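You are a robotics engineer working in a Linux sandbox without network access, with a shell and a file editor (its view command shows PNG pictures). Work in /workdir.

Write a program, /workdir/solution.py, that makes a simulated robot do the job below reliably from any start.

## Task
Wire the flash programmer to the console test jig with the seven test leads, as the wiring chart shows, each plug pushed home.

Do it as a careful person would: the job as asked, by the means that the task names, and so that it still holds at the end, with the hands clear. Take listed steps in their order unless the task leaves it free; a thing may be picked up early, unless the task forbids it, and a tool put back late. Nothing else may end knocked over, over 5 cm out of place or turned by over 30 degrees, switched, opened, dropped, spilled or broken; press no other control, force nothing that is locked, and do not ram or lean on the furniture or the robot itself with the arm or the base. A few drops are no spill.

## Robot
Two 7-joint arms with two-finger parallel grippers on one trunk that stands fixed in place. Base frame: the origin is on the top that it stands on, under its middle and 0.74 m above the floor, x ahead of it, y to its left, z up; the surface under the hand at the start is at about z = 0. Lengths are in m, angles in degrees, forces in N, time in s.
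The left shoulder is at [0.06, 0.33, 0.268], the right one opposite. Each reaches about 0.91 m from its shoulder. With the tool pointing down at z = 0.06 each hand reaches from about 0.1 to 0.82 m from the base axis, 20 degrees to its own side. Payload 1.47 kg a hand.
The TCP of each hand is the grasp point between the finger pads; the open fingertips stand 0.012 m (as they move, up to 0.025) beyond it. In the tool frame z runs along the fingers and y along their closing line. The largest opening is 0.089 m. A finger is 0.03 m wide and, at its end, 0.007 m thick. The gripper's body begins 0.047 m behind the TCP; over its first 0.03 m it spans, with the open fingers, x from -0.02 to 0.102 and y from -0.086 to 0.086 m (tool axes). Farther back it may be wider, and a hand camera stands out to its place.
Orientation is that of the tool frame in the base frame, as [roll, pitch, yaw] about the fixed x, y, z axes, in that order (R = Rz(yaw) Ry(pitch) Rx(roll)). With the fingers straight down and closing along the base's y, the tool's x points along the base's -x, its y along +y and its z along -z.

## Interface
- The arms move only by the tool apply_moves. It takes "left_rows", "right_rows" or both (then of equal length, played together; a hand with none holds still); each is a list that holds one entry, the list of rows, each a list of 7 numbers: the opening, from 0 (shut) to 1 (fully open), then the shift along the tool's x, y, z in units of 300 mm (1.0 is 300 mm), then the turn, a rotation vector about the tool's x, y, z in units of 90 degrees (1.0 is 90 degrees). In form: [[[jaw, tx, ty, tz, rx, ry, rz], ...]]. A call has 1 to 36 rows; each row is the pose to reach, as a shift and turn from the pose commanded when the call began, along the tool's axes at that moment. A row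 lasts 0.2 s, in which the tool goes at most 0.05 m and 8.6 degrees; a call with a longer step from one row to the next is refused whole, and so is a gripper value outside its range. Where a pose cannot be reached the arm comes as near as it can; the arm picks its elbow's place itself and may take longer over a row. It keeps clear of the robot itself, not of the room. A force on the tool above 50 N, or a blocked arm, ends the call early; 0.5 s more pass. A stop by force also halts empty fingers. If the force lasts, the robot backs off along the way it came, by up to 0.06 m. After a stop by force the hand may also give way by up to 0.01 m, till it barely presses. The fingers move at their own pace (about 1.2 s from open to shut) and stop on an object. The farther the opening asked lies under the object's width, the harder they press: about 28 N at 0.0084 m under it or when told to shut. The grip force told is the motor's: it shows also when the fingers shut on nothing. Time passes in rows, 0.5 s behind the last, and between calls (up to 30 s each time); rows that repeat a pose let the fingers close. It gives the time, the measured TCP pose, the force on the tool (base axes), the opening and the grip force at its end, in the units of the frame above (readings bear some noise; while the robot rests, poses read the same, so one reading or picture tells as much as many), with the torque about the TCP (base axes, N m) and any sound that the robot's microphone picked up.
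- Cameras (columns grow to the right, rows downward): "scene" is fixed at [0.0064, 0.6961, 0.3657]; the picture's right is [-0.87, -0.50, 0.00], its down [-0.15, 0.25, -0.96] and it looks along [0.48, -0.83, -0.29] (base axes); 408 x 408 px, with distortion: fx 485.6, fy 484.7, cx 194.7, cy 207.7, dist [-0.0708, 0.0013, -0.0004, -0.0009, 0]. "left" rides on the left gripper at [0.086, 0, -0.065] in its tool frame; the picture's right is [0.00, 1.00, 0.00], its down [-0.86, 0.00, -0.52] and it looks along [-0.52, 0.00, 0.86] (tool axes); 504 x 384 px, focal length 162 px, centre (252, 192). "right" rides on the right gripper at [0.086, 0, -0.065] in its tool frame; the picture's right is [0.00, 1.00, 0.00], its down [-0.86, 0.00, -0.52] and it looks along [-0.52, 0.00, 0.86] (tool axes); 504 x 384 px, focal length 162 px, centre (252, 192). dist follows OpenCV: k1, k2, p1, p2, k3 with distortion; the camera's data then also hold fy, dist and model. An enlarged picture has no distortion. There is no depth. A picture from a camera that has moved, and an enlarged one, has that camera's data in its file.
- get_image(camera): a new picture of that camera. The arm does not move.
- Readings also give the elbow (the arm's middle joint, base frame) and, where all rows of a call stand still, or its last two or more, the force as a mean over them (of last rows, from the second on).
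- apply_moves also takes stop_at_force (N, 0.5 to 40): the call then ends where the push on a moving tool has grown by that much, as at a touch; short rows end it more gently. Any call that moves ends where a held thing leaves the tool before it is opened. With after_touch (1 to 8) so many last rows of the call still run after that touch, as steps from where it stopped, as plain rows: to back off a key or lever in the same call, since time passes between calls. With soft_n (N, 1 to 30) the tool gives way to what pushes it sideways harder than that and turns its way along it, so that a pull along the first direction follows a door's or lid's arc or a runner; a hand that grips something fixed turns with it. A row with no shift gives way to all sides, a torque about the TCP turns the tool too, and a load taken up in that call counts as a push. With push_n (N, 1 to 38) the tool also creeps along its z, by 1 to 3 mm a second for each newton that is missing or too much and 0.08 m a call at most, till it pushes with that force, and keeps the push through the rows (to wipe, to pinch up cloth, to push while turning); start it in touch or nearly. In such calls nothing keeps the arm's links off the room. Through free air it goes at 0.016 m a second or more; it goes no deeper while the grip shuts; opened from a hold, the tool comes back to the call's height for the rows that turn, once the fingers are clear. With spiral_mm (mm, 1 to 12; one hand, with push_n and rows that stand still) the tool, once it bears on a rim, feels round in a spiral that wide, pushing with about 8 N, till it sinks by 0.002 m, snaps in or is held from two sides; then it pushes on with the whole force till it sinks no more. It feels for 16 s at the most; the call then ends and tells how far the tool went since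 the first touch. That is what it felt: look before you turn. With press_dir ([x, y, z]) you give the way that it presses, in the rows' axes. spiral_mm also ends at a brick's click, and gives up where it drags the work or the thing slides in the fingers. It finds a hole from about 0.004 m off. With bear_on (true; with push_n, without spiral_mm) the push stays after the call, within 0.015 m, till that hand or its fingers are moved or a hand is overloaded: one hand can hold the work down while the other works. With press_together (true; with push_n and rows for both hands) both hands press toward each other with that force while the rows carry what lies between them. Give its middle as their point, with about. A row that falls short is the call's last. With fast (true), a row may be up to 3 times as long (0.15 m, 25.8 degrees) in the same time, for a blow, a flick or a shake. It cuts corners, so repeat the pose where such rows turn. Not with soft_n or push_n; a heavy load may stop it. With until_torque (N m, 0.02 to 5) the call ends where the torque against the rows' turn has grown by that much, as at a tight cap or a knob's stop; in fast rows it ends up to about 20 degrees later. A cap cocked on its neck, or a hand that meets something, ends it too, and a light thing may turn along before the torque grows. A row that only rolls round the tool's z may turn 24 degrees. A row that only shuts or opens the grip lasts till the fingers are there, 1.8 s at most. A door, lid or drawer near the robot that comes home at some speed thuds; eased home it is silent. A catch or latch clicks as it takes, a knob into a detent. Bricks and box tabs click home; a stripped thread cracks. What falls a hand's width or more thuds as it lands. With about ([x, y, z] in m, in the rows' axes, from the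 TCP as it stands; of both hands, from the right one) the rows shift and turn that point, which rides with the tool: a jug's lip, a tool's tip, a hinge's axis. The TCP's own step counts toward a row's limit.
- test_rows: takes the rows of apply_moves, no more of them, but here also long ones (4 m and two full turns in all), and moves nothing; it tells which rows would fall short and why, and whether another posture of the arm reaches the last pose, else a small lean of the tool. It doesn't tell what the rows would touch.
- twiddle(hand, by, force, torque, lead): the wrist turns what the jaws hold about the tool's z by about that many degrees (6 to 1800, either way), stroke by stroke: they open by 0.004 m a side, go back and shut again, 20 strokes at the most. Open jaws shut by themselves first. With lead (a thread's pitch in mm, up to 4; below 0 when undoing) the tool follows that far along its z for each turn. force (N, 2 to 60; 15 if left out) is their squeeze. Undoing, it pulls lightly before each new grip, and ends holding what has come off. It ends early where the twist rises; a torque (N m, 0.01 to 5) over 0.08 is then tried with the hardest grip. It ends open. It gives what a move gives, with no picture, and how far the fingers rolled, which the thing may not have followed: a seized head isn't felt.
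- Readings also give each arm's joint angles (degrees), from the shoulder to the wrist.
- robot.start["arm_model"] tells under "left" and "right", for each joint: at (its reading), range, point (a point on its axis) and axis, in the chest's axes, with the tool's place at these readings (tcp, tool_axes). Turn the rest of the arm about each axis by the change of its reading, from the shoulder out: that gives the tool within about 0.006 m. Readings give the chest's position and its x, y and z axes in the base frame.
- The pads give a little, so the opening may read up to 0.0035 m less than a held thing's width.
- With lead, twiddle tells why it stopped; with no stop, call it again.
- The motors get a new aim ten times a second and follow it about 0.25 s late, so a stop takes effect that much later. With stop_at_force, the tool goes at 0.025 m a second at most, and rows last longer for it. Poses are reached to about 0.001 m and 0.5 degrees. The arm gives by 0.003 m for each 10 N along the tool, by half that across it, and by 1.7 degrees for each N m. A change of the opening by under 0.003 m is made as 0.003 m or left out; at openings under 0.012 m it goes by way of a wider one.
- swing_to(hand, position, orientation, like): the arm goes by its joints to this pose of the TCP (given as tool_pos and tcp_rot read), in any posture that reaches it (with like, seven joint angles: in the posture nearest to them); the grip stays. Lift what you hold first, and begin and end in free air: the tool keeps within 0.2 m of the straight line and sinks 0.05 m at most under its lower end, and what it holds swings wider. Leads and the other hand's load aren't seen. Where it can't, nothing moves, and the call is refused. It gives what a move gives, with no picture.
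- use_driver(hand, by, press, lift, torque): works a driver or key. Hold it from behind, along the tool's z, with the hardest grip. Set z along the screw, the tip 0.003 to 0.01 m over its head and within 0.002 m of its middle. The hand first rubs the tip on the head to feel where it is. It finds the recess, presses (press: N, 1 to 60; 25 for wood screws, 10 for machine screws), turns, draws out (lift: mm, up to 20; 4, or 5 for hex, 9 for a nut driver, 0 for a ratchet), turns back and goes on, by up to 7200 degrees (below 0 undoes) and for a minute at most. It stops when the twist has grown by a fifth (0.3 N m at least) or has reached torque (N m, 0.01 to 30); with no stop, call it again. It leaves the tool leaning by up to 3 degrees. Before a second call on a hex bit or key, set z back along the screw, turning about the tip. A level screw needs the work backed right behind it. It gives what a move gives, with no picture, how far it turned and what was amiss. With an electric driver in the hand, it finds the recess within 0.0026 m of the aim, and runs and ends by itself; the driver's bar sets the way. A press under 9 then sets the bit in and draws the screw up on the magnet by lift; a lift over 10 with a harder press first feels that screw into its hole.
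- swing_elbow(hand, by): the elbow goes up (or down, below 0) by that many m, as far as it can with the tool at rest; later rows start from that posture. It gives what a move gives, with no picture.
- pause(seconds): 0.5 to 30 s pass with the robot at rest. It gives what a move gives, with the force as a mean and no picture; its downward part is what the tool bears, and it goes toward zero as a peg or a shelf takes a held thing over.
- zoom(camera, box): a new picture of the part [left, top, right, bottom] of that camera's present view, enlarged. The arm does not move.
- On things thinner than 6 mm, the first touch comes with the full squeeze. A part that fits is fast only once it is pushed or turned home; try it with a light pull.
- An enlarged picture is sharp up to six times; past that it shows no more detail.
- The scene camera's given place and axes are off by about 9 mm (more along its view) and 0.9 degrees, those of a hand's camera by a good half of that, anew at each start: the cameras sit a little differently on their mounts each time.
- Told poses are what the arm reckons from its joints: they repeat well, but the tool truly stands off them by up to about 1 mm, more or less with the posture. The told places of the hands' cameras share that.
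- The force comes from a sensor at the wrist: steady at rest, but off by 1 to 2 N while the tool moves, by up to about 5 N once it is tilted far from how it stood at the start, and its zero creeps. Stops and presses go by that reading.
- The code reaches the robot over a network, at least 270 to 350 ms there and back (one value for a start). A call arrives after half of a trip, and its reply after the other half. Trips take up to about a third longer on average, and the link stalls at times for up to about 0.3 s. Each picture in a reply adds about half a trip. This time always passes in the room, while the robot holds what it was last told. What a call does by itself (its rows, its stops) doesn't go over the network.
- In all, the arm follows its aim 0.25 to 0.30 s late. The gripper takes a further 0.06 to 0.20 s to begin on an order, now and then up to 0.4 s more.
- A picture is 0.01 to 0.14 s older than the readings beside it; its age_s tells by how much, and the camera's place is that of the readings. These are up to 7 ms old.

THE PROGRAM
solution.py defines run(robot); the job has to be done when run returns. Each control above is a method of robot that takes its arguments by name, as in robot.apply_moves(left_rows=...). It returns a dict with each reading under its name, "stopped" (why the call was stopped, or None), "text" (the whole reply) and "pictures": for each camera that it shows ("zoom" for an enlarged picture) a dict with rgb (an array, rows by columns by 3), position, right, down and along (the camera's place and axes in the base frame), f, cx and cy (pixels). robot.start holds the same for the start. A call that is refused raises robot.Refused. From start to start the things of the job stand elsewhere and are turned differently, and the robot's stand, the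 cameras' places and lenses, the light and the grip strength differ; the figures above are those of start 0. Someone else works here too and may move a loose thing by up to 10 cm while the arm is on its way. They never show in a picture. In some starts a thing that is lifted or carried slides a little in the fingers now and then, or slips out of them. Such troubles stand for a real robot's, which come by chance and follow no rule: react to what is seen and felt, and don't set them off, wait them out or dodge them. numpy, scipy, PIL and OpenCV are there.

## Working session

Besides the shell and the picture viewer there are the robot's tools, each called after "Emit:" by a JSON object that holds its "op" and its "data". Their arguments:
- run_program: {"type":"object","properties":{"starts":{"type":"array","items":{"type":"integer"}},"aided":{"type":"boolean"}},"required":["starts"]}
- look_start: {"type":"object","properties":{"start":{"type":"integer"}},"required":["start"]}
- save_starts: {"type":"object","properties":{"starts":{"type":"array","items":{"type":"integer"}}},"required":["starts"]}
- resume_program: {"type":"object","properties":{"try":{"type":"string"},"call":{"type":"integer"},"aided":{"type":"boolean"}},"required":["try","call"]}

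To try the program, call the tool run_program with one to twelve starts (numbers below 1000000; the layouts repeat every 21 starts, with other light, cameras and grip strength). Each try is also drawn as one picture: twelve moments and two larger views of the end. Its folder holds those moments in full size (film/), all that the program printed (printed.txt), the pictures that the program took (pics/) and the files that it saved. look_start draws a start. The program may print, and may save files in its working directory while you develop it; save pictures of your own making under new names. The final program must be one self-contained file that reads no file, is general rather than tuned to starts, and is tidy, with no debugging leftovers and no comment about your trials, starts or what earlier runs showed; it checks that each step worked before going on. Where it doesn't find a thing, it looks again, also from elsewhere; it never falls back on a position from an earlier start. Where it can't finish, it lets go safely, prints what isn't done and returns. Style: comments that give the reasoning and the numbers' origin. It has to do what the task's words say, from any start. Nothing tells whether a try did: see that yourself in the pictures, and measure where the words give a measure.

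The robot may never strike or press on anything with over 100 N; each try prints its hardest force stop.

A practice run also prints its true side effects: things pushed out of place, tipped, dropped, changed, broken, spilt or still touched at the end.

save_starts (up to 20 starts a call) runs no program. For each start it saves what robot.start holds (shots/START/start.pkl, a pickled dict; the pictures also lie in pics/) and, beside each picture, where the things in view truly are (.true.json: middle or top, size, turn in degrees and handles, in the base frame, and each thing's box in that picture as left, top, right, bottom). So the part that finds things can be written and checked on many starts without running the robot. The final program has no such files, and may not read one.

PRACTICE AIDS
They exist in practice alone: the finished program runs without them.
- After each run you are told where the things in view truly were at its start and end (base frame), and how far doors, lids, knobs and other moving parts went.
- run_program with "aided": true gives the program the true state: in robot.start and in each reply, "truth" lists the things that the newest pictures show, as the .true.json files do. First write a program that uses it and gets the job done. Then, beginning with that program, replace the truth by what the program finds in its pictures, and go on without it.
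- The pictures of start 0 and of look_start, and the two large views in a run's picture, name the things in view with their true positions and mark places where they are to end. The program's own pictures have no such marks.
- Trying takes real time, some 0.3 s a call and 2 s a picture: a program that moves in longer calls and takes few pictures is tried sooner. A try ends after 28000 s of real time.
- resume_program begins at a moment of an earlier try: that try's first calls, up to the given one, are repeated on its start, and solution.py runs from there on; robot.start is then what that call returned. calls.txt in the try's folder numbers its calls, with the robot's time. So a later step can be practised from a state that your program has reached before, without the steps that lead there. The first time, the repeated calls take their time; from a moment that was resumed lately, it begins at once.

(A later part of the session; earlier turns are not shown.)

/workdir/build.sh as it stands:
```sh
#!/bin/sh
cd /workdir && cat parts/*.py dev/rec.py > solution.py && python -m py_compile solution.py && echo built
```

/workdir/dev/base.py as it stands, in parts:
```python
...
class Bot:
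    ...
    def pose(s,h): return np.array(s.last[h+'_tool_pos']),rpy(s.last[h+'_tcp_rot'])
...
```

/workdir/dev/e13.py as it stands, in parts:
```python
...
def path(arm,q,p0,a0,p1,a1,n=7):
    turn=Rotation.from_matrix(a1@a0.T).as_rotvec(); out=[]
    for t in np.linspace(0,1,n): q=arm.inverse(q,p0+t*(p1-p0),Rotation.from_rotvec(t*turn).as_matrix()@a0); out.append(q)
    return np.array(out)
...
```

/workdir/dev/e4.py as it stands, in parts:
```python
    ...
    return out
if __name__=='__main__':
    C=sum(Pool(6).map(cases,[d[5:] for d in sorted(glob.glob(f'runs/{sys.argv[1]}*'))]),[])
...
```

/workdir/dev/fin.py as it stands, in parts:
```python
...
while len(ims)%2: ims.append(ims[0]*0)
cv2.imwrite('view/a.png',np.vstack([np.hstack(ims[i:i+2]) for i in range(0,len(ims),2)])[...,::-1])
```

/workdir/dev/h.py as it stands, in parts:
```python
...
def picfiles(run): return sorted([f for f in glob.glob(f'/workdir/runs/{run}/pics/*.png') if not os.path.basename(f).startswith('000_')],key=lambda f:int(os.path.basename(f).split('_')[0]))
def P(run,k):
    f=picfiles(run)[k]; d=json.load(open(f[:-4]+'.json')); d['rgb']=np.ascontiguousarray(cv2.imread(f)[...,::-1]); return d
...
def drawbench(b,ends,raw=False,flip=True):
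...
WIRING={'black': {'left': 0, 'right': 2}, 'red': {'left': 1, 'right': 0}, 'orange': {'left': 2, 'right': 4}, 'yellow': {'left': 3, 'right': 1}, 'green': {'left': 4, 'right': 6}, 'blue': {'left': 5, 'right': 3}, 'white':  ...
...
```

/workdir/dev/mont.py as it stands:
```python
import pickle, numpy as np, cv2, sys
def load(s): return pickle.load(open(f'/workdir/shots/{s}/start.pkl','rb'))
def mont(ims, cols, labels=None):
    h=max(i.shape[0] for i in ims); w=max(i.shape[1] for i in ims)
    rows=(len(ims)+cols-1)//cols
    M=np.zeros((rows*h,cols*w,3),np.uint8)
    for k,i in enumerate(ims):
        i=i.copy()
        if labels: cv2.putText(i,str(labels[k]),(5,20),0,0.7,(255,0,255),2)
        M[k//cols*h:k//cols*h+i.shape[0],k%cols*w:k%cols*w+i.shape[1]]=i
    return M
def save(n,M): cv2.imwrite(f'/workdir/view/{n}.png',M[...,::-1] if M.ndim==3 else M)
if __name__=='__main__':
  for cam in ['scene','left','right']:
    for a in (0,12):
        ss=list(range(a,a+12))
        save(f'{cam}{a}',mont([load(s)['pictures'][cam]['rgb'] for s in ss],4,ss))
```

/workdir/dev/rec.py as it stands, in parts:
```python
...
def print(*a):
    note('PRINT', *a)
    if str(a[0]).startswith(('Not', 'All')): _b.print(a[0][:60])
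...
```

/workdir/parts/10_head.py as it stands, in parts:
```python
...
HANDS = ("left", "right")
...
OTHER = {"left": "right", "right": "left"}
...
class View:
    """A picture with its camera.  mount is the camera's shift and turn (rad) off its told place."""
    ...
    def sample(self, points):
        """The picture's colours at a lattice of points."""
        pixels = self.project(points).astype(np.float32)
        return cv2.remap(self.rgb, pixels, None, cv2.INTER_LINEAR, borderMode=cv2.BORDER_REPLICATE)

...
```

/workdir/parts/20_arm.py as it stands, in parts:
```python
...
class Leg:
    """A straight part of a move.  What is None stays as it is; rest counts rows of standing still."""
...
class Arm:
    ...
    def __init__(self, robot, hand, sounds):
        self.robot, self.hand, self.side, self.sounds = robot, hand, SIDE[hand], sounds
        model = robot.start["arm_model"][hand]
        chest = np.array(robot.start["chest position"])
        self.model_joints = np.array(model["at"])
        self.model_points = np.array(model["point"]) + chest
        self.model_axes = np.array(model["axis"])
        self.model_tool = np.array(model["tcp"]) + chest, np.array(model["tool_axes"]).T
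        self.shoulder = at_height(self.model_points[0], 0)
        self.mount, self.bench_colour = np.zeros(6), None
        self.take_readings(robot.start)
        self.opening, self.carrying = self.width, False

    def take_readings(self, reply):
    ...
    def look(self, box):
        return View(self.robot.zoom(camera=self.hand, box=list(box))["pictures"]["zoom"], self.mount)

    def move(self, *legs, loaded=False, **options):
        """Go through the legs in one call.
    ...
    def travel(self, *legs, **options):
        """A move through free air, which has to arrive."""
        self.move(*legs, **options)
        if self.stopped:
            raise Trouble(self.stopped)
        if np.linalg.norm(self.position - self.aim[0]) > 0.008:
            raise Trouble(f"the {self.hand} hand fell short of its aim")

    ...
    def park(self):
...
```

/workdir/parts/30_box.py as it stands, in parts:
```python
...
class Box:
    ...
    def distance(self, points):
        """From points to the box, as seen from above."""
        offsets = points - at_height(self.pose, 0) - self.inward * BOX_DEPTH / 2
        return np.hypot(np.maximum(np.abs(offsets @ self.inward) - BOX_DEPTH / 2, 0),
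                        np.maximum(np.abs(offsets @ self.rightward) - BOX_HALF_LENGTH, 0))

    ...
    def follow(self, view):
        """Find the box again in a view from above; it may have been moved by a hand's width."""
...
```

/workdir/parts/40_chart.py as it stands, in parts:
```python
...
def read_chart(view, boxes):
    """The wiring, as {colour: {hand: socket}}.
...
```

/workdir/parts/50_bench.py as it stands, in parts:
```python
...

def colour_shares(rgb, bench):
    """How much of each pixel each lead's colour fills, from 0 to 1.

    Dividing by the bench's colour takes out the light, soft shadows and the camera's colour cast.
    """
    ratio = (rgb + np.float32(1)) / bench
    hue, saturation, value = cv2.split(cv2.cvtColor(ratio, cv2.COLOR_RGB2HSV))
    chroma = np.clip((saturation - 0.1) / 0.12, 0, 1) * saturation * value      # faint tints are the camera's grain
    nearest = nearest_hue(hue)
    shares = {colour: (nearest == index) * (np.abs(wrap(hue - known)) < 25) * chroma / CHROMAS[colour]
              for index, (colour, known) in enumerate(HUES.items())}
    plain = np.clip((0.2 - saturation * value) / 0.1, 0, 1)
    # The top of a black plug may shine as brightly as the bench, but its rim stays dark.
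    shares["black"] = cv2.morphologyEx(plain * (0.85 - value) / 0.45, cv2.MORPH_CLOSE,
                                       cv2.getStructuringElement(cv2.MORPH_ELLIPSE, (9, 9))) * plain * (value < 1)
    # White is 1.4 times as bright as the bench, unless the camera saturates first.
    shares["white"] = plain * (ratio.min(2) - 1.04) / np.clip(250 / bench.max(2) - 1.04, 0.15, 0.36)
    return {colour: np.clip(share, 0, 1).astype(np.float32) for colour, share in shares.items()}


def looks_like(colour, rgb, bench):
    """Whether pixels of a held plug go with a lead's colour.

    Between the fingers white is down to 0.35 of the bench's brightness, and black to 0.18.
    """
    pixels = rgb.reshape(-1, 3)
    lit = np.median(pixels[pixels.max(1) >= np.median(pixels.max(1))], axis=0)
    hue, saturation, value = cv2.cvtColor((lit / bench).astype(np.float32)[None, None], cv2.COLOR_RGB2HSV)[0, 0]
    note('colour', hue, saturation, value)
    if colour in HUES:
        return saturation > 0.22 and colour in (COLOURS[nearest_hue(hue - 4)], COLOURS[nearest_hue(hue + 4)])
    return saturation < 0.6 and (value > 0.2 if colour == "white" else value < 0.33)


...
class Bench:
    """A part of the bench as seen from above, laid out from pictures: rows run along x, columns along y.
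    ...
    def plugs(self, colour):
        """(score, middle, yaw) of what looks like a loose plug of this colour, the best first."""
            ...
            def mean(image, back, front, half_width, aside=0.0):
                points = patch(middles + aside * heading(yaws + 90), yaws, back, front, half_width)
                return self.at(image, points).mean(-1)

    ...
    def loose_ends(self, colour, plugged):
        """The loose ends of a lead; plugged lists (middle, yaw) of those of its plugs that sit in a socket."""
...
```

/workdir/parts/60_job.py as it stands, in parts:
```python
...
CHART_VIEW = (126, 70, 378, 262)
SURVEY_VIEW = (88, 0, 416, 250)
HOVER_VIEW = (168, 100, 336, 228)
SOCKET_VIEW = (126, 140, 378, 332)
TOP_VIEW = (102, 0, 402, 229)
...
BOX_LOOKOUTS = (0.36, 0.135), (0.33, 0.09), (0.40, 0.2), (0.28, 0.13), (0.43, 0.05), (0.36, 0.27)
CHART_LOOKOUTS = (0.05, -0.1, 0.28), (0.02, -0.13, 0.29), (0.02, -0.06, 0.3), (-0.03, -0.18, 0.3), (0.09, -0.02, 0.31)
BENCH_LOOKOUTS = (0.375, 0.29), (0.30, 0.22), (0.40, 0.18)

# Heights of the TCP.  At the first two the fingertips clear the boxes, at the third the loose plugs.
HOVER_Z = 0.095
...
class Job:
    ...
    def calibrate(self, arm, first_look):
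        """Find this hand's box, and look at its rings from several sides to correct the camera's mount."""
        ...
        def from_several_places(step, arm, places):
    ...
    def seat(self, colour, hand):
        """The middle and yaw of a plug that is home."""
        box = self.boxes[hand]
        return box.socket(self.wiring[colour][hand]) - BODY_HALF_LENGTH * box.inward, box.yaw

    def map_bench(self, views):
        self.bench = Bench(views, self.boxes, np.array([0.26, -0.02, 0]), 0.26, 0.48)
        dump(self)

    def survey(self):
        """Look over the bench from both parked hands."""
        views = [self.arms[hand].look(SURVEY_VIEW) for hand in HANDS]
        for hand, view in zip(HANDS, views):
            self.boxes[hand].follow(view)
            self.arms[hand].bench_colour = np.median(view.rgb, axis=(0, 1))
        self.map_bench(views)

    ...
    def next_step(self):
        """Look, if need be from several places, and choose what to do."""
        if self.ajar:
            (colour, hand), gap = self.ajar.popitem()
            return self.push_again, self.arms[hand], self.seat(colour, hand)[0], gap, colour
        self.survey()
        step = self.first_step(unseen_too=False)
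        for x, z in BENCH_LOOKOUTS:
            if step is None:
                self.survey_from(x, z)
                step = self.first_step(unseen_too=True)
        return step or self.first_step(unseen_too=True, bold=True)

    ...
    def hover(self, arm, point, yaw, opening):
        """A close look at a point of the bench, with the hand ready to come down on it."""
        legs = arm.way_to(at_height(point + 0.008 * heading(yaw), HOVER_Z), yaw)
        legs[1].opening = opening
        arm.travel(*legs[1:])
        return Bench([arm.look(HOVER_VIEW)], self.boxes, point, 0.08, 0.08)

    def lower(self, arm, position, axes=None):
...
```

Emit:
{"op": "save_starts", "data": {"starts": [1060,1061,1062,1063,1064,1065,1066,1067,1068,1069,1070,1071,1072,1073,1074,1075,1076,1077,1078,1079]}}

```text
shots/1060: start.pkl, pics/000_scene.true.json, pics/000_right.true.json, pics/000_left.true.json
shots/1061: start.pkl, pics/000_scene.true.json, pics/000_right.true.json, pics/000_left.true.json
shots/1062: start.pkl, pics/000_scene.true.json, pics/000_right.true.json, pics/000_left.true.json
shots/1063: start.pkl, pics/000_scene.true.json, pics/000_right.true.json, pics/000_left.true.json
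shots/1064: start.pkl, pics/000_scene.true.json, pics/000_right.true.json, pics/000_left.true.json
shots/1065: start.pkl, pics/000_scene.true.json, pics/000_right.true.json, pics/000_left.true.json
shots/1066: start.pkl, pics/000_scene.true.json, pics/000_right.true.json, pics/000_left.true.json
shots/1067: start.pkl, pics/000_scene.true.json, pics/000_right.true.json, pics/000_left.true.json
shots/1068: start.pkl, pics/000_scene.true.json, pics/000_right.true.json, pics/000_left.true.json
shots/1069: start.pkl, pics/000_scene.true.json, pics/000_right.true.json, pics/000_left.true.json
shots/1070: start.pkl, pics/000_scene.true.json, pics/000_right.true.json, pics/000_left.true.json
shots/1071: start.pkl, pics/000_scene.true.json, pics/000_right.true.json, pics/000_left.true.json
shots/1072: start.pkl, pics/000_scene.true.json, pics/000_right.true.json, pics/000_left.true.json
shots/1073: start.pkl, pics/000_scene.true.json, pics/000_right.true.json, pics/000_left.true.json
shots/1074: start.pkl, pics/000_scene.true.json, pics/000_right.true.json, pics/000_left.true.json
shots/1075: start.pkl, pics/000_scene.true.json, pics/000_right.true.json, pics/000_left.true.json
shots/1076: start.pkl, pics/000_scene.true.json, pics/000_right.true.json, pics/000_left.true.json
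shots/1077: start.pkl, pics/000_scene.true.json, pics/000_right.true.json, pics/000_left.true.json
shots/1078: start.pkl, pics/000_scene.true.json, pics/000_right.true.json, pics/000_left.true.json
shots/1079: start.pkl, pics/000_scene.true.json, pics/000_right.true.json, pics/000_left.true.json
```

Emit:
{"op": "save_starts", "data": {"starts": [1080,1081,1082,1083,1084,1085,1086,1087,1088,1089,1090,1091,1092,1093,1094,1095,1096,1097,1098,1099]}}

```text
shots/1080: start.pkl, pics/000_scene.true.json, pics/000_right.true.json, pics/000_left.true.json
shots/1081: start.pkl, pics/000_scene.true.json, pics/000_right.true.json, pics/000_left.true.json
shots/1082: start.pkl, pics/000_scene.true.json, pics/000_right.true.json, pics/000_left.true.json
shots/1083: start.pkl, pics/000_scene.true.json, pics/000_right.true.json, pics/000_left.true.json
shots/1084: start.pkl, pics/000_scene.true.json, pics/000_right.true.json, pics/000_left.true.json
shots/1085: start.pkl, pics/000_scene.true.json, pics/000_right.true.json, pics/000_left.true.json
shots/1086: start.pkl, pics/000_scene.true.json, pics/000_right.true.json, pics/000_left.true.json
shots/1087: start.pkl, pics/000_scene.true.json, pics/000_right.true.json, pics/000_left.true.json
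shots/1088: start.pkl, pics/000_scene.true.json, pics/000_right.true.json, pics/000_left.true.json
shots/1089: start.pkl, pics/000_scene.true.json, pics/000_right.true.json, pics/000_left.true.json
shots/1090: start.pkl, pics/000_scene.true.json, pics/000_right.true.json, pics/000_left.true.json
shots/1091: start.pkl, pics/000_scene.true.json, pics/000_right.true.json, pics/000_left.true.json
shots/1092: start.pkl, pics/000_scene.true.json, pics/000_right.true.json, pics/000_left.true.json
shots/1093: start.pkl, pics/000_scene.true.json, pics/000_right.true.json, pics/000_left.true.json
shots/1094: start.pkl, pics/000_scene.true.json, pics/000_right.true.json, pics/000_left.true.json
shots/1095: start.pkl, pics/000_scene.true.json, pics/000_right.true.json, pics/000_left.true.json
shots/1096: start.pkl, pics/000_scene.true.json, pics/000_right.true.json, pics/000_left.true.json
shots/1097: start.pkl, pics/000_scene.true.json, pics/000_right.true.json, pics/000_left.true.json
shots/1098: start.pkl, pics/000_scene.true.json, pics/000_right.true.json, pics/000_left.true.json
shots/1099: start.pkl, pics/000_scene.true.json, pics/000_right.true.json, pics/000_left.true.json
```

Emit:
{"op": "save_starts", "data": {"starts": [1100,1101,1102,1103,1104,1105,1106,1107,1108,1109,1110,1111,1112,1113,1114,1115,1116,1117,1118,1119]}}

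```text
shots/1100: start.pkl, pics/000_scene.true.json, pics/000_right.true.json, pics/000_left.true.json
shots/1101: start.pkl, pics/000_scene.true.json, pics/000_right.true.json, pics/000_left.true.json
shots/1102: start.pkl, pics/000_scene.true.json, pics/000_right.true.json, pics/000_left.true.json
shots/1103: start.pkl, pics/000_scene.true.json, pics/000_right.true.json, pics/000_left.true.json
shots/1104: start.pkl, pics/000_scene.true.json, pics/000_right.true.json, pics/000_left.true.json
shots/1105: start.pkl, pics/000_scene.true.json, pics/000_right.true.json, pics/000_left.true.json
shots/1106: start.pkl, pics/000_scene.true.json, pics/000_right.true.json, pics/000_left.true.json
shots/1107: start.pkl, pics/000_scene.true.json, pics/000_right.true.json, pics/000_left.true.json
shots/1108: start.pkl, pics/000_scene.true.json, pics/000_right.true.json, pics/000_left.true.json
shots/1109: start.pkl, pics/000_scene.true.json, pics/000_right.true.json, pics/000_left.true.json
shots/1110: start.pkl, pics/000_scene.true.json, pics/000_right.true.json, pics/000_left.true.json
shots/1111: start.pkl, pics/000_scene.true.json, pics/000_right.true.json, pics/000_left.true.json
shots/1112: start.pkl, pics/000_scene.true.json, pics/000_right.true.json, pics/000_left.true.json
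shots/1113: start.pkl, pics/000_scene.true.json, pics/000_right.true.json, pics/000_left.true.json
shots/1114: start.pkl, pics/000_scene.true.json, pics/000_right.true.json, pics/000_left.true.json
shots/1115: start.pkl, pics/000_scene.true.json, pics/000_right.true.json, pics/000_left.true.json
shots/1116: start.pkl, pics/000_scene.true.json, pics/000_right.true.json, pics/000_left.true.json
shots/1117: start.pkl, pics/000_scene.true.json, pics/000_right.true.json, pics/000_left.true.json
shots/1118: start.pkl, pics/000_scene.true.json, pics/000_right.true.json, pics/000_left.true.json
shots/1119: start.pkl, pics/000_scene.true.json, pics/000_right.true.json, pics/000_left.true.json
```

```bash
cd /workdir && cat > dev/expo.py <<'E'
import glob,os,cv2,numpy as np
R=[]
for d in glob.glob('shots/*'):
    s=int(os.path.basename(d))
    if s<1000: continue
    for h in ('left','right','scene'):
        im=cv2.imread(f'{d}/pics/000_{h}.png')[...,::-1]
        c=np.percentile(im[60:190,150:350],60,axis=(0,1)).round() if h!='scene' else np.median(im[300:],axis=(0,1))
        R.append((c.mean(),s,h,c))
R.sort(key=lambda r:r[0]); print(len(R)//3,'starts')
H=[r for r in R if r[2]!='scene']
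for r in H[:4]+H[-8:]: print(r[1:])
S=[r for r in R if r[2]=='scene']
for r in S[:2]+S[-3:]: print(r[1:])
E
python dev/expo.py
```

```text
120 starts
(1089, 'right', array([91., 91., 86.]))
(1103, 'left', array([101.,  98.,  96.]))
(1082, 'left', array([110., 103.,  93.]))
(1063, 'right', array([101., 104., 102.]))
(1006, 'right', array([186., 173., 156.]))
(1069, 'left', array([188., 176., 158.]))
(1016, 'right', array([178., 178., 167.]))
(1057, 'left', array([187., 178., 160.]))
(1088, 'right', array([192., 178., 162.]))
(1026, 'right', array([187., 181., 167.]))
(1011, 'right', array([178., 184., 177.]))
(1056, 'right', array([192., 185., 174.]))
(1058, 'scene', array([106.,  85.,  63.]))
(1046, 'scene', array([115.,  97.,  74.]))
(1113, 'scene', array([166., 165., 151.]))
(1105, 'scene', array([162., 161., 163.]))
(1053, 'scene', array([190., 182., 164.]))
```

```bash
cd /workdir && python - <<'E'
from dev.h import *
mx=[]
for f in glob.glob('shots/*/pics/000_[lr]*.png')+glob.glob('runs/02[23]*/pics/000_[lr]*.png'):
    mx.append((round(float((cv2.imread(f).min(2)>=250).mean()),3),f))
print(sorted(mx)[-4:])
r='023_start183'
fs=picfiles(r); ims=[]
for k,f in enumerate(fs):
    p=P(r,k)
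    if abs(p['f']-162*3)<2:
        im=cv2.resize(p['rgb'],(200,152),interpolation=cv2.INTER_AREA)
        nxt=P(r,k+1) if k+1<len(fs) else p
        cv2.putText(im,f"{k}{'*' if abs(nxt['f']-324)<2 else ''} {p['position'][0]:.2f},{p['position'][1]:.2f}",(2,12),0,0.45,(255,0,255),1); ims.append(im)
while len(ims)%9: ims.append(ims[0]*0)
cv2.imwrite('view/a.png',np.vstack([np.hstack(ims[i:i+9]) for i in range(0,len(ims),9)])[...,::-1])
E
```

```text
[(0.005, 'shots/1026/pics/000_right.png'), (0.01, 'shots/1036/pics/000_left.png'), (0.019, 'shots/0/pics/000_left.png'), (0.465, 'runs/023_start173/pics/000_right.png')]
```

View /workdir/view/a.png

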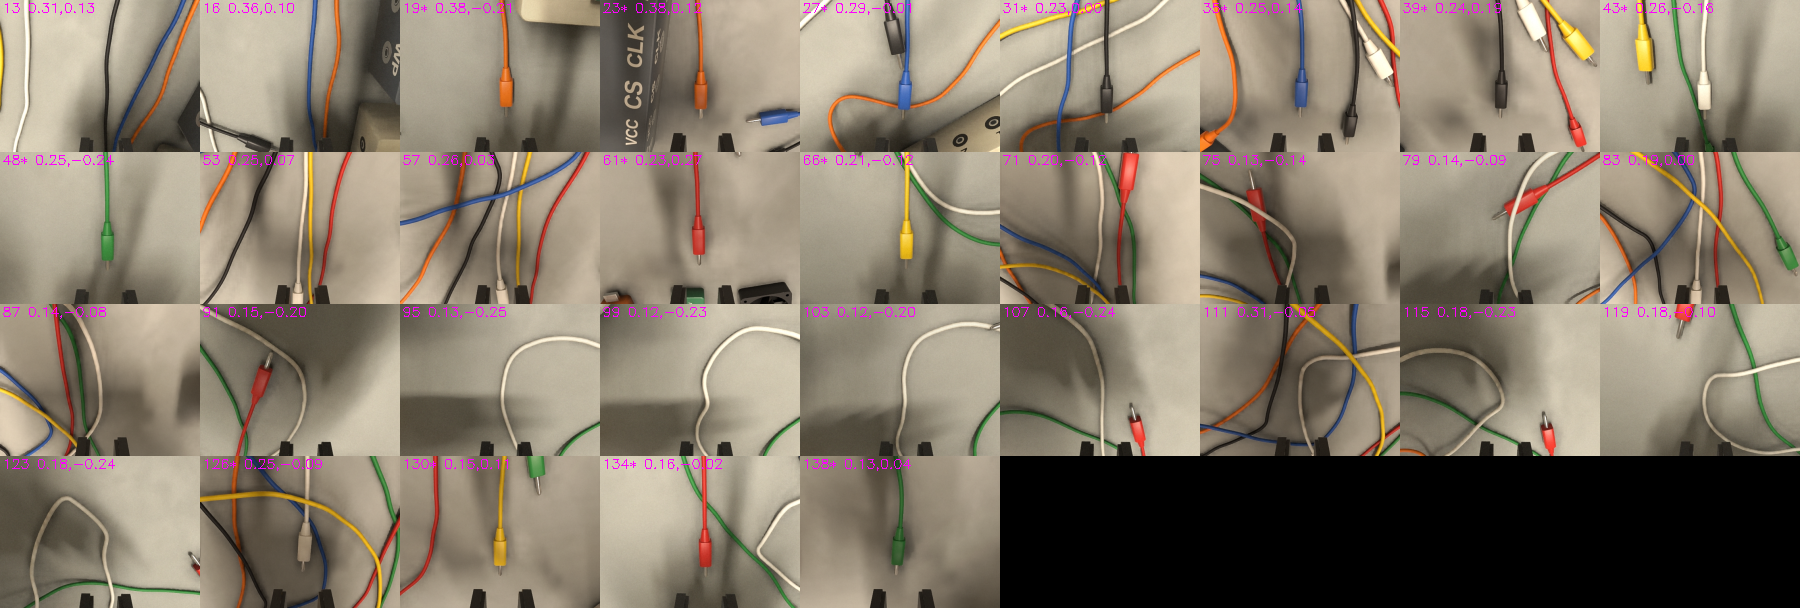

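```bash
cd /workdir && cat >> dev/h.py <<'E'
def recal(r,firsts=(0,5)):
    j=Job(Fake); j.wiring=WIRING
    for hand,k0 in zip(('right','left'),firsts):
        arm=j.arms[hand]; it=iter(range(k0,k0+5))
        arm.travel=lambda *a,**k: None
        arm.look=lambda box,arm=arm,it=it: View(P(r,next(it)),arm.mount)
        j.calibrate(arm,None)
    return j
def resurvey(j,r,k,third=True):
    views=[View(P(r,k),j.arms['left'].mount),View(P(r,k+1),j.arms['right'].mount)]
    for h,v in zip(HANDS,views): j.boxes[h].follow(v); j.arms[h].bench_colour=np.median(v.rgb,axis=(0,1))
    if third: views.append(View(P(r,k+2),j.arms['left' if sum(b.pose[1] for b in j.boxes.values())>0 else 'right'].mount))
    j.map_bench(views)
E
python - <<'E'
from dev.h import *
r='023_start183'; j=recal(r)
j.home={(c,h) for c in ('orange','blue','black') for h in HANDS}|{('white','right'),('green','right'),('red','left'),('yellow','right')}
ims=[]
for k in (72,88,96,104):
    resurvey(j,r,k)
    ends=j.bench.loose_ends('white',[j.seat('white','right')])
    print(k,[(round(s,2),m[:2],y) for s,m,y in j.bench.plugs('white')],[(e.position,e.seen) for e in ends])
    raw=j.bench.views[2].sample(j.bench.points)[::-1,::-1]
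    ims.append(np.hstack([raw[90:450,220:800],drawbench(j.bench,ends)[90:450,220:800]]))
cv2.imwrite('view/a.png',np.vstack(ims)[...,::-1])
E
```

```text
72 [(np.float32(0.34), array([ 0.379 , -0.1772]), np.float64(354.0))] [(array([0.2397, 0.096 , 0.0055]), False)]
88 [] [(array([0.1978, 0.031 , 0.0055]), False)]
96 [] [(array([ 0.2231, -0.0637,  0.0055]), False)]
104 [] [(array([ 0.2208, -0.0654,  0.0055]), False)]
```

View /workdir/view/a.png

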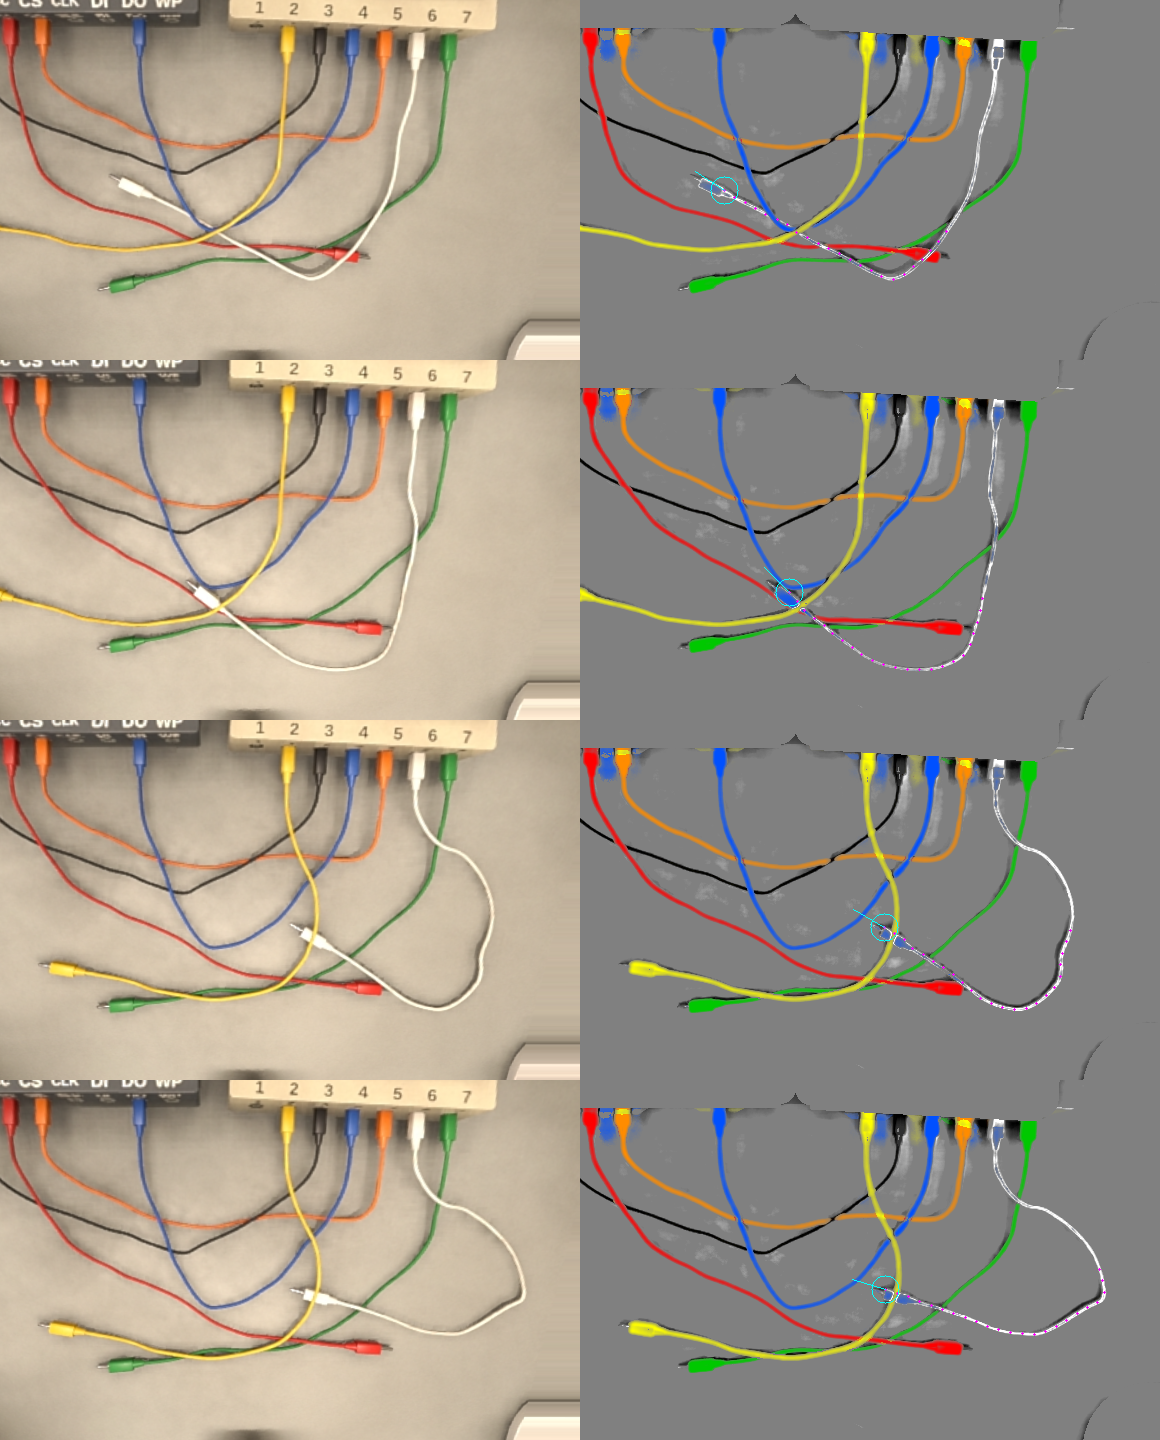

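```bash
cd /workdir && cp -r parts /tmp/parts_023 && cat dev/sub.py && grep -n "note(\|dump(" parts/60_job.py | head -40 && sed -n '/def prepare/,/# ---- planning/p' parts/60_job.py
```

```text
def sub(f,a,b):
    s=open(f).read(); assert s.count(a)==1,(f,s.count(a),a); open(f,'w').write(s.replace(a,b))
def cut(f,a,b,new):
    s=open(f).read(); i=s.index(a); k=s.index(b,i) if b else len(s); open(f,'w').write(s[:i]+new+s[k:])
H,A,B,C,N,J=['/workdir/parts/'+n+'.py' for n in ('10_head','20_arm','30_box','40_chart','50_bench','60_job')]
105:        note('CAL', arm.hand, box.pose, mount, scatter)
141:        dump(self)
193:        note('NOGRASP', end.colour, end.position, *[w for w, f in zip(('covered', 'crowded', 'reach', 'failed'), (covered, crowded, arm.best_reach(end.position) < 0, failures)) if f])
256:            note('   plan', index, gap, ratings.max(), targets[ratings.argmax()], chains[ratings.argmax(), 0])
294:                    note('UNSEEN', end.colour)
298:                    note('seen' if end.seen else 'unseen')
365:        note('cable', strength, point, yaw)
381:        note('hover', plugs)
387:        note('fit', grasp.middle, grasp.yaw)
389:        note('way', ahead, covered)
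398:        note('press', arm.position[2] - grasp.tcp[2], arm.width, arm.force)
417:        note('put down', spot.middle, spot.yaw, ratings.max())
466:            note('entry', index, place[1] / 1000, pin_in, (arm.position - tcp(0, 0, 0)) @ box.rightward, (arm.position - tcp(0, 0, 0))[2], arm.force)
508:        note('hold', arm.position - spot, arm.force, np.round(arm.joints))
535:            note('push', pitch, beyond, (arm.position - mouth) @ box.inward, arm.force, 'T' * arm.turned_over, ' '.join(self.sounds[heard:]))
539:        note('eased', (arm.position - mouth) @ box.inward, arm.force)
569:            note('inspect', plug, plug in self.home, index in empty, fit, gap)
594:            note('STEP', method.__name__, arm.hand, place, [*details, colour])
    def prepare(self):
        def from_several_places(step, arm, places):
            for place in places:
                try:
                    return step(arm, np.array(place))
                except Trouble as trouble:
                    print(f"Looking again: {trouble}")
                    last = trouble
            raise last

        self.park()
        for hand in ("right", "left"):
            arm = self.arms[hand]
            from_several_places(self.calibrate, arm, [(x, arm.side * y, 0.16) for x, y in BOX_LOOKOUTS])
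            if hand == "left":
                from_several_places(self.look_at_chart, arm, CHART_LOOKOUTS)
            arm.park()

    def seat(self, colour, hand):
        """The middle and yaw of a plug that is home."""
        box = self.boxes[hand]
        return box.socket(self.wiring[colour][hand]) - BODY_HALF_LENGTH * box.inward, box.yaw

    def map_bench(self, views):
        self.bench = Bench(views, self.boxes, np.array([0.26, -0.02, 0]), 0.26, 0.48)
        dump(self)

    def survey(self):
        """Look over the bench from both parked hands."""
        views = [self.arms[hand].look(SURVEY_VIEW) for hand in HANDS]
        for hand, view in zip(HANDS, views):
            self.boxes[hand].follow(view)
            self.arms[hand].bench_colour = np.median(view.rgb, axis=(0, 1))
        self.map_bench(views)

    def survey_from(self, x, z):
        """Add a look from over the middle of the bench."""
        y = np.mean([box.pose[1] for box in self.boxes.values()])
        arm = self.arms["left" if y > 0 else "right"]
        arm.move(Leg(np.array([x, y, z]), rest=1))
        view = arm.look(SURVEY_VIEW)
        arm.park()
        self.map_bench([*self.bench.views[:2], view])

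    # ---- planning
```

```bash
cd /workdir && python - <<'E'
from dev.sub import *
sub(N,"""    ratio = (rgb + np.float32(1)) / bench
    hue, saturation, value = cv2.split(cv2.cvtColor(ratio, cv2.COLOR_RGB2HSV))
    chroma""","""    ratio = (rgb + np.float32(1)) / bench
    # A saturated channel is brighter than it reads; left so, it would tint white against the colour cast.
    ratio += np.clip((rgb - np.float32(235)) / 15, 0, 1) * (ratio.max(2, keepdims=True) - ratio)
    hue, saturation, value = cv2.split(cv2.cvtColor(ratio, cv2.COLOR_RGB2HSV))
    chroma""")
sub(N,"250 / bench.max(2) - 1.04","250 / bench.mean(2) - 1.04")
sub(A,"""        self.mount, self.bench_colour = np.zeros(6), None
""","""        self.mount, self.bench_colour = np.zeros(6), None
        # A camera that shows the bench as pure white cannot make out the paler leads on it.
        self.dazzled = np.mean(robot.start["pictures"][hand]["rgb"].min(2) > 245) > 0.15
""")
cut(J,'''        for hand in ("right", "left"):
            arm = self.arms[hand]
            from_several''','''    def seat(''','''        for hand in ("right", "left"):
            arm = self.arms[hand]
            from_several_places(self.calibrate, arm, [(x, arm.side * y, 0.16) for x, y in BOX_LOOKOUTS])
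            arm.park()
        from_several_places(self.look_at_chart, self.onlooker("left"), CHART_LOOKOUTS)

    def onlooker(self, hand):
        """The arm that does the looking for a hand: its own, unless that is dazzled."""
        return min(self.arms[hand], self.arms[OTHER[hand]], key=lambda arm: arm.dazzled)

''')
cut(J,'''    def survey(self):''','''        arm.move(Leg(np.array([x, y, z]), rest=1))''','''    def overlook(self, hand):
        """A view of a parked hand's half of the bench, in which its box is found again as well."""
        arm, onlooker = self.arms[hand], self.onlooker(hand)
        view = arm.look(SURVEY_VIEW)
        arm.bench_colour = np.median(view.rgb, axis=(0, 1))
        if onlooker is not arm:
            onlooker.travel(Leg(np.multiply(SIDE_LOOKOUT, [1, arm.side, 1]), rest=1))
            view = onlooker.look(SIDE_VIEWS[hand])
            onlooker.park()
        self.boxes[hand].follow(view)
        return view

    def survey_from(self, x, z):
        """Add a look from over the middle of the bench."""
        y = np.mean([box.pose[1] for box in self.boxes.values()])
        arm = self.onlooker("left" if y > 0 else "right")
''')
sub(J,"        self.survey()\n","        self.map_bench([self.overlook(hand) for hand in HANDS])\n")
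sub(J,"""SURVEY_VIEW = (88, 0, 416, 250)
""","""SURVEY_VIEW = (88, 0, 416, 250)
SIDE_VIEWS = {"left": (176, 0, 504, 250), "right": (0, 0, 328, 250)}
""")
sub(J,"""BENCH_LOOKOUTS = (0.375, 0.29), (0.30, 0.22), (0.40, 0.18)
""","""BENCH_LOOKOUTS = (0.375, 0.29), (0.30, 0.22), (0.40, 0.18)
SIDE_LOOKOUT = (0.32, 0.03, 0.3)        # over the other hand's half, and still 0.2 m from that hand
""")
sub(J,"""        return Bench([arm.look(HOVER_VIEW)], self.boxes, point, 0.08, 0.08)
""","""        view = self.bench.views[HANDS.index(arm.hand)] if arm.dazzled else arm.look(HOVER_VIEW)
        return Bench([view], self.boxes, point, 0.08, 0.08)
""")
E
cat > dev/cs.py <<'E'
from dev.h import *
import dev.h as h
from multiprocessing import Pool
src=open('/tmp/parts_023/50_bench.py').read(); src=src[src.index('def colour_shares'):src.index('def looks_like')]
g=dict(vars(h)); exec(src,g); OLD,NEW=g['colour_shares'],h.colour_shares
def one(r):
    try: j=recal(r)
    except Trouble as t: return r,str(t)
    fs=picfiles(r); J=[json.load(open(f[:-4]+'.json')) for f in fs]
    ks=[k for k in range(len(fs)-1) if J[k]['position'][2]>0.35 and J[k]['position'][1]>0.2 and J[k+1]['position'][1]<-0.2 and J[k+1]['position'][2]>0.35]
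    n={0:Counter(),1:Counter()}; ws={0:[],1:[]}; hv={0:[],1:[]}
    for k in ks:
        for i,f in enumerate((OLD,NEW)):
            h.colour_shares=f; resurvey(j,r,k,False)
            for c in ('white','yellow','orange','blue'):
                pl=[p for p in j.bench.plugs(c) if min(b.distance(p[1]) for b in j.boxes.values())>0.035]
                n[i][c]+=len(pl)
                if c=='white': ws[i]+=[p[0] for p in pl]
    return r,[(c,n[0][c],n[1][c]) for c in n[1]],round(float(np.mean(ws[0])),2),round(float(np.mean(ws[1])),2)
if __name__=='__main__':
    rs=['023_start183','023_start168','022_start151','023_start179','023_start171','022_start149','022_start160','023_start182']+[d[5:] for s in (107,115,135) for d in sorted(glob.glob(f'runs/*start{s}'))[-1:]]
    with Pool(6) as p:
        for o in p.imap(one,rs): print(*o)
E
nproc; OMP_NUM_THREADS=1 python -m dev.cs
```

```text
2
023_start183 [('white', 5, 38), ('yellow', 44, 44), ('orange', 4, 4), ('blue', 44, 42)] 0.33 0.86
023_start168 [('white', 20, 21), ('yellow', 19, 19), ('orange', 4, 4), ('blue', 18, 18)] 0.64 0.85
022_start151 [('white', 20, 21), ('yellow', 28, 28), ('orange', 11, 11), ('blue', 18, 18)] 0.58 0.89
023_start179 [('white', 24, 24), ('yellow', 45, 45), ('orange', 43, 43), ('blue', 39, 39)] 0.8 0.8
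023_start171 [('white', 22, 22), ('yellow', 20, 20), ('orange', 22, 22), ('blue', 49, 49)] 0.8 0.8
022_start149 [('white', 18, 18), ('yellow', 20, 20), ('orange', 22, 22), ('blue', 15, 15)] 0.84 0.84
022_start160 [('white', 17, 17), ('yellow', 29, 29), ('orange', 39, 39), ('blue', 24, 24)] 0.84 0.85
023_start182 [('white', 19, 19), ('yellow', 33, 33), ('orange', 38, 38), ('blue', 26, 26)] 0.91 0.91
018_start107 [('white', 10, 28), ('yellow', 19, 19), ('orange', 8, 8), ('blue', 9, 9)] 0.78 0.75
018_start115 [('white', 11, 19), ('yellow', 28, 28), ('orange', 14, 14), ('blue', 51, 52)] 0.78 0.91
019_start135 [('white', 21, 21), ('yellow', 31, 31), ('orange', 11, 10), ('blue', 49, 49)] 0.72 0.73
```

```bash
cd /workdir && python - <<'E'
from dev.h import *
r='023_start169'
cv2.imwrite('view/a.png',np.hstack([P(r,k)['rgb'] for k in (10,11)])[...,::-1])
E
grep -n "note(" parts/40_chart.py; NOTE=1 python - <<'E' 2>&1 | grep -iv "^CAL\|^find\|^ring" | tail -40
from dev.h import *
for d in sorted(glob.glob('runs/023*')):
    r=d[5:]; os.environ['NOTE']=''; j=recal(r); os.environ['NOTE']='1'
    print(r,end=' ')
    try: print(read_chart(View(P(r,10),j.arms['left'].mount),j.boxes)==WIRING)
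    except Trouble as t: print(t)
E
```

```text
72:            note('chart', first, hand, likeness[pairs], np.sort(likeness, 1)[:, -2])
chart -1 left [0.918  0.9275 0.9381 0.9525 0.9267 0.9479 0.9362] [0.3758 0.1401 0.3862 0.3476 0.4097 0.4597 0.2325]
chart -1 right [0.9316 0.9571 0.9288 0.9369 0.9562 0.901  0.8933] [0.4995 0.2832 0.6248 0.5519 0.4924 0.3207 0.6227]
chart 0 left [0.9275 0.9381 0.9525 0.9267 0.9479 0.9362 0.    ] [0.1401 0.3862 0.3476 0.4097 0.4597 0.2325 0.    ]
chart 0 right [0.9571 0.9288 0.9369 0.9562 0.901  0.8933 0.    ] [0.2832 0.6248 0.5519 0.4924 0.3207 0.6227 0.    ]
True
023_start180 chart -2 left [-0.0644  0.8469  0.8468  0.8332  0.9121  0.925   0.884 ] [0.0676 0.3152 0.1479 0.3954 0.2563 0.3076 0.3973]
chart -2 right [-0.2022  0.9231  0.9391  0.9102  0.9412  0.9077  0.8621] [-0.0715  0.5459  0.3204  0.5595  0.5719  0.5901  0.3551]
chart -1 left [0.8469 0.8468 0.8332 0.9121 0.925  0.884  0.9004] [0.3152 0.1479 0.3954 0.2563 0.3076 0.3973 0.2124]
chart -1 right [0.9231 0.9391 0.9102 0.9412 0.9077 0.8621 0.8695] [0.5459 0.3204 0.5595 0.5719 0.5901 0.3551 0.6456]
chart 0 left [0.8468 0.8332 0.9121 0.925  0.884  0.9004 0.    ] [0.1479 0.3954 0.2563 0.3076 0.3973 0.2124 0.    ]
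chart 0 right [0.9391 0.9102 0.9412 0.9077 0.8621 0.8695 0.3521] [0.3204 0.5595 0.5719 0.5901 0.3551 0.6456 0.3521]
True
023_start182 chart -2 left [-0.1268  0.818   0.8855  0.9446  0.9369  0.9303  0.9072] [0.0859 0.2726 0.173  0.3517 0.2869 0.3828 0.3549]
chart -2 right [-0.114   0.9407  0.9721  0.9696  0.9595  0.9782  0.9731] [-0.0053  0.5359  0.3164  0.6695  0.5938  0.5255  0.2005]
chart -1 left [0.818  0.8855 0.9446 0.9369 0.9303 0.9072 0.8779] [0.2726 0.173  0.3517 0.2869 0.3828 0.3549 0.2092]
chart -1 right [0.9407 0.9721 0.9696 0.9595 0.9782 0.9731 0.9625] [0.5359 0.3164 0.6695 0.5938 0.5255 0.2005 0.6565]
chart 0 left [0.8855 0.9446 0.9369 0.9303 0.9072 0.8779 0.    ] [0.173  0.3517 0.2869 0.3828 0.3549 0.2092 0.    ]
chart 0 right [0.9721 0.9696 0.9595 0.9782 0.9731 0.9625 0.    ] [0.3164 0.6695 0.5938 0.5255 0.2005 0.6565 0.    ]
True
023_start183 chart -2 left [-0.0031  0.8244  0.8859  0.9333  0.9048  0.8806  0.8419] [0.1128 0.268  0.1446 0.3652 0.2845 0.4176 0.431 ]
chart -2 right [-0.1638  0.9557  0.9845  0.9623  0.9493  0.9582  0.9003] [-0.0389  0.574   0.3366  0.6632  0.554   0.5708  0.2359]
chart -1 left [0.8244 0.8859 0.9333 0.9048 0.8806 0.8419 0.8818] [0.268  0.1446 0.3652 0.2845 0.4176 0.431  0.2213]
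chart -1 right [0.9557 0.9845 0.9623 0.9493 0.9582 0.9003 0.9496] [0.574  0.3366 0.6632 0.554  0.5708 0.2359 0.652 ]
chart 0 left [0.8859 0.9333 0.9048 0.8806 0.8419 0.8818 0.    ] [0.1446 0.3652 0.2845 0.4176 0.431  0.2213 0.    ]
chart 0 right [0.9845 0.9623 0.9493 0.9582 0.9003 0.9496 0.    ] [0.3366 0.6632 0.554  0.5708 0.2359 0.652  0.    ]
True
023_start184 chart -2 left [0.1293 0.668  0.8535 0.8317 0.9034 0.8019 0.8632] [0.1735 0.2596 0.1718 0.3297 0.329  0.3763 0.3185]
chart -2 right [-0.1375  0.9494  0.9793  0.9616  0.9252  0.9682  0.9681] [-0.0506  0.5139  0.3455  0.6028  0.6348  0.5564  0.2353]
chart -1 left [0.668  0.8535 0.8317 0.9034 0.8019 0.8632 0.9094] [0.2596 0.1718 0.3297 0.329  0.3763 0.3185 0.2416]
chart -1 right [0.9494 0.9793 0.9616 0.9252 0.9682 0.9681 0.9483] [0.5139 0.3455 0.6028 0.6348 0.5564 0.2353 0.6998]
chart 0 left [0.8535 0.8317 0.9034 0.8019 0.8632 0.9094 0.    ] [0.1718 0.3297 0.329  0.3763 0.3185 0.2416 0.    ]
chart 0 right [0.9793 0.9616 0.9252 0.9682 0.9681 0.9483 0.    ] [0.3455 0.6028 0.6348 0.5564 0.2353 0.6998 0.    ]
True
023_start187 chart -2 left [-0.1239  0.8276  0.9483  0.9503  0.9648  0.9342  0.937 ] [0.1342 0.2946 0.1717 0.3633 0.2958 0.3275 0.4483]
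chart -2 right [-0.1121  0.953   0.9532  0.924   0.9561  0.9617  0.9377] [0.0039 0.5745 0.2685 0.6926 0.5118 0.5198 0.1993]
chart -1 left [0.8276 0.9483 0.9503 0.9648 0.9342 0.937  0.9499] [0.2946 0.1717 0.3633 0.2958 0.3275 0.4483 0.2562]
chart -1 right [0.953  0.9532 0.924  0.9561 0.9617 0.9377 0.9091] [0.5745 0.2685 0.6926 0.5118 0.5198 0.1993 0.7394]
chart 0 left [0.9483 0.9503 0.9648 0.9342 0.937  0.9499 0.    ] [0.1717 0.3633 0.2958 0.3275 0.4483 0.2562 0.    ]
chart 0 right [0.9532 0.924  0.9561 0.9617 0.9377 0.9091 0.    ] [0.2685 0.6926 0.5118 0.5198 0.1993 0.7394 0.    ]
True
```

View /workdir/view/a.png

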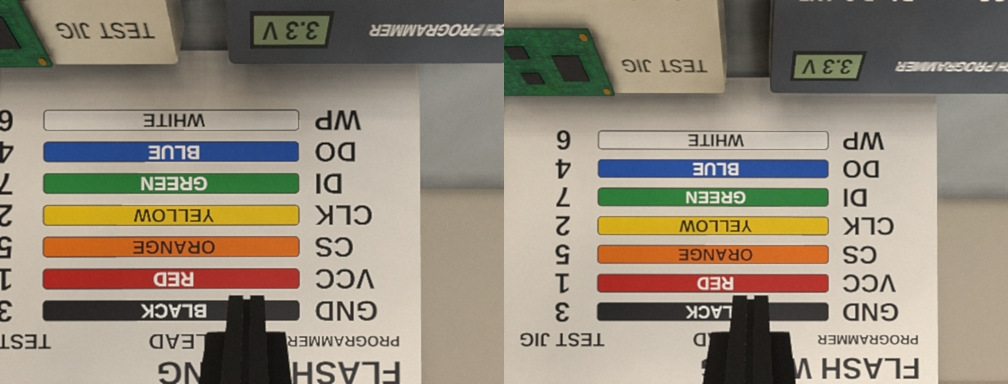

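```bash
cd /workdir && ./build.sh
```

```text
built
```

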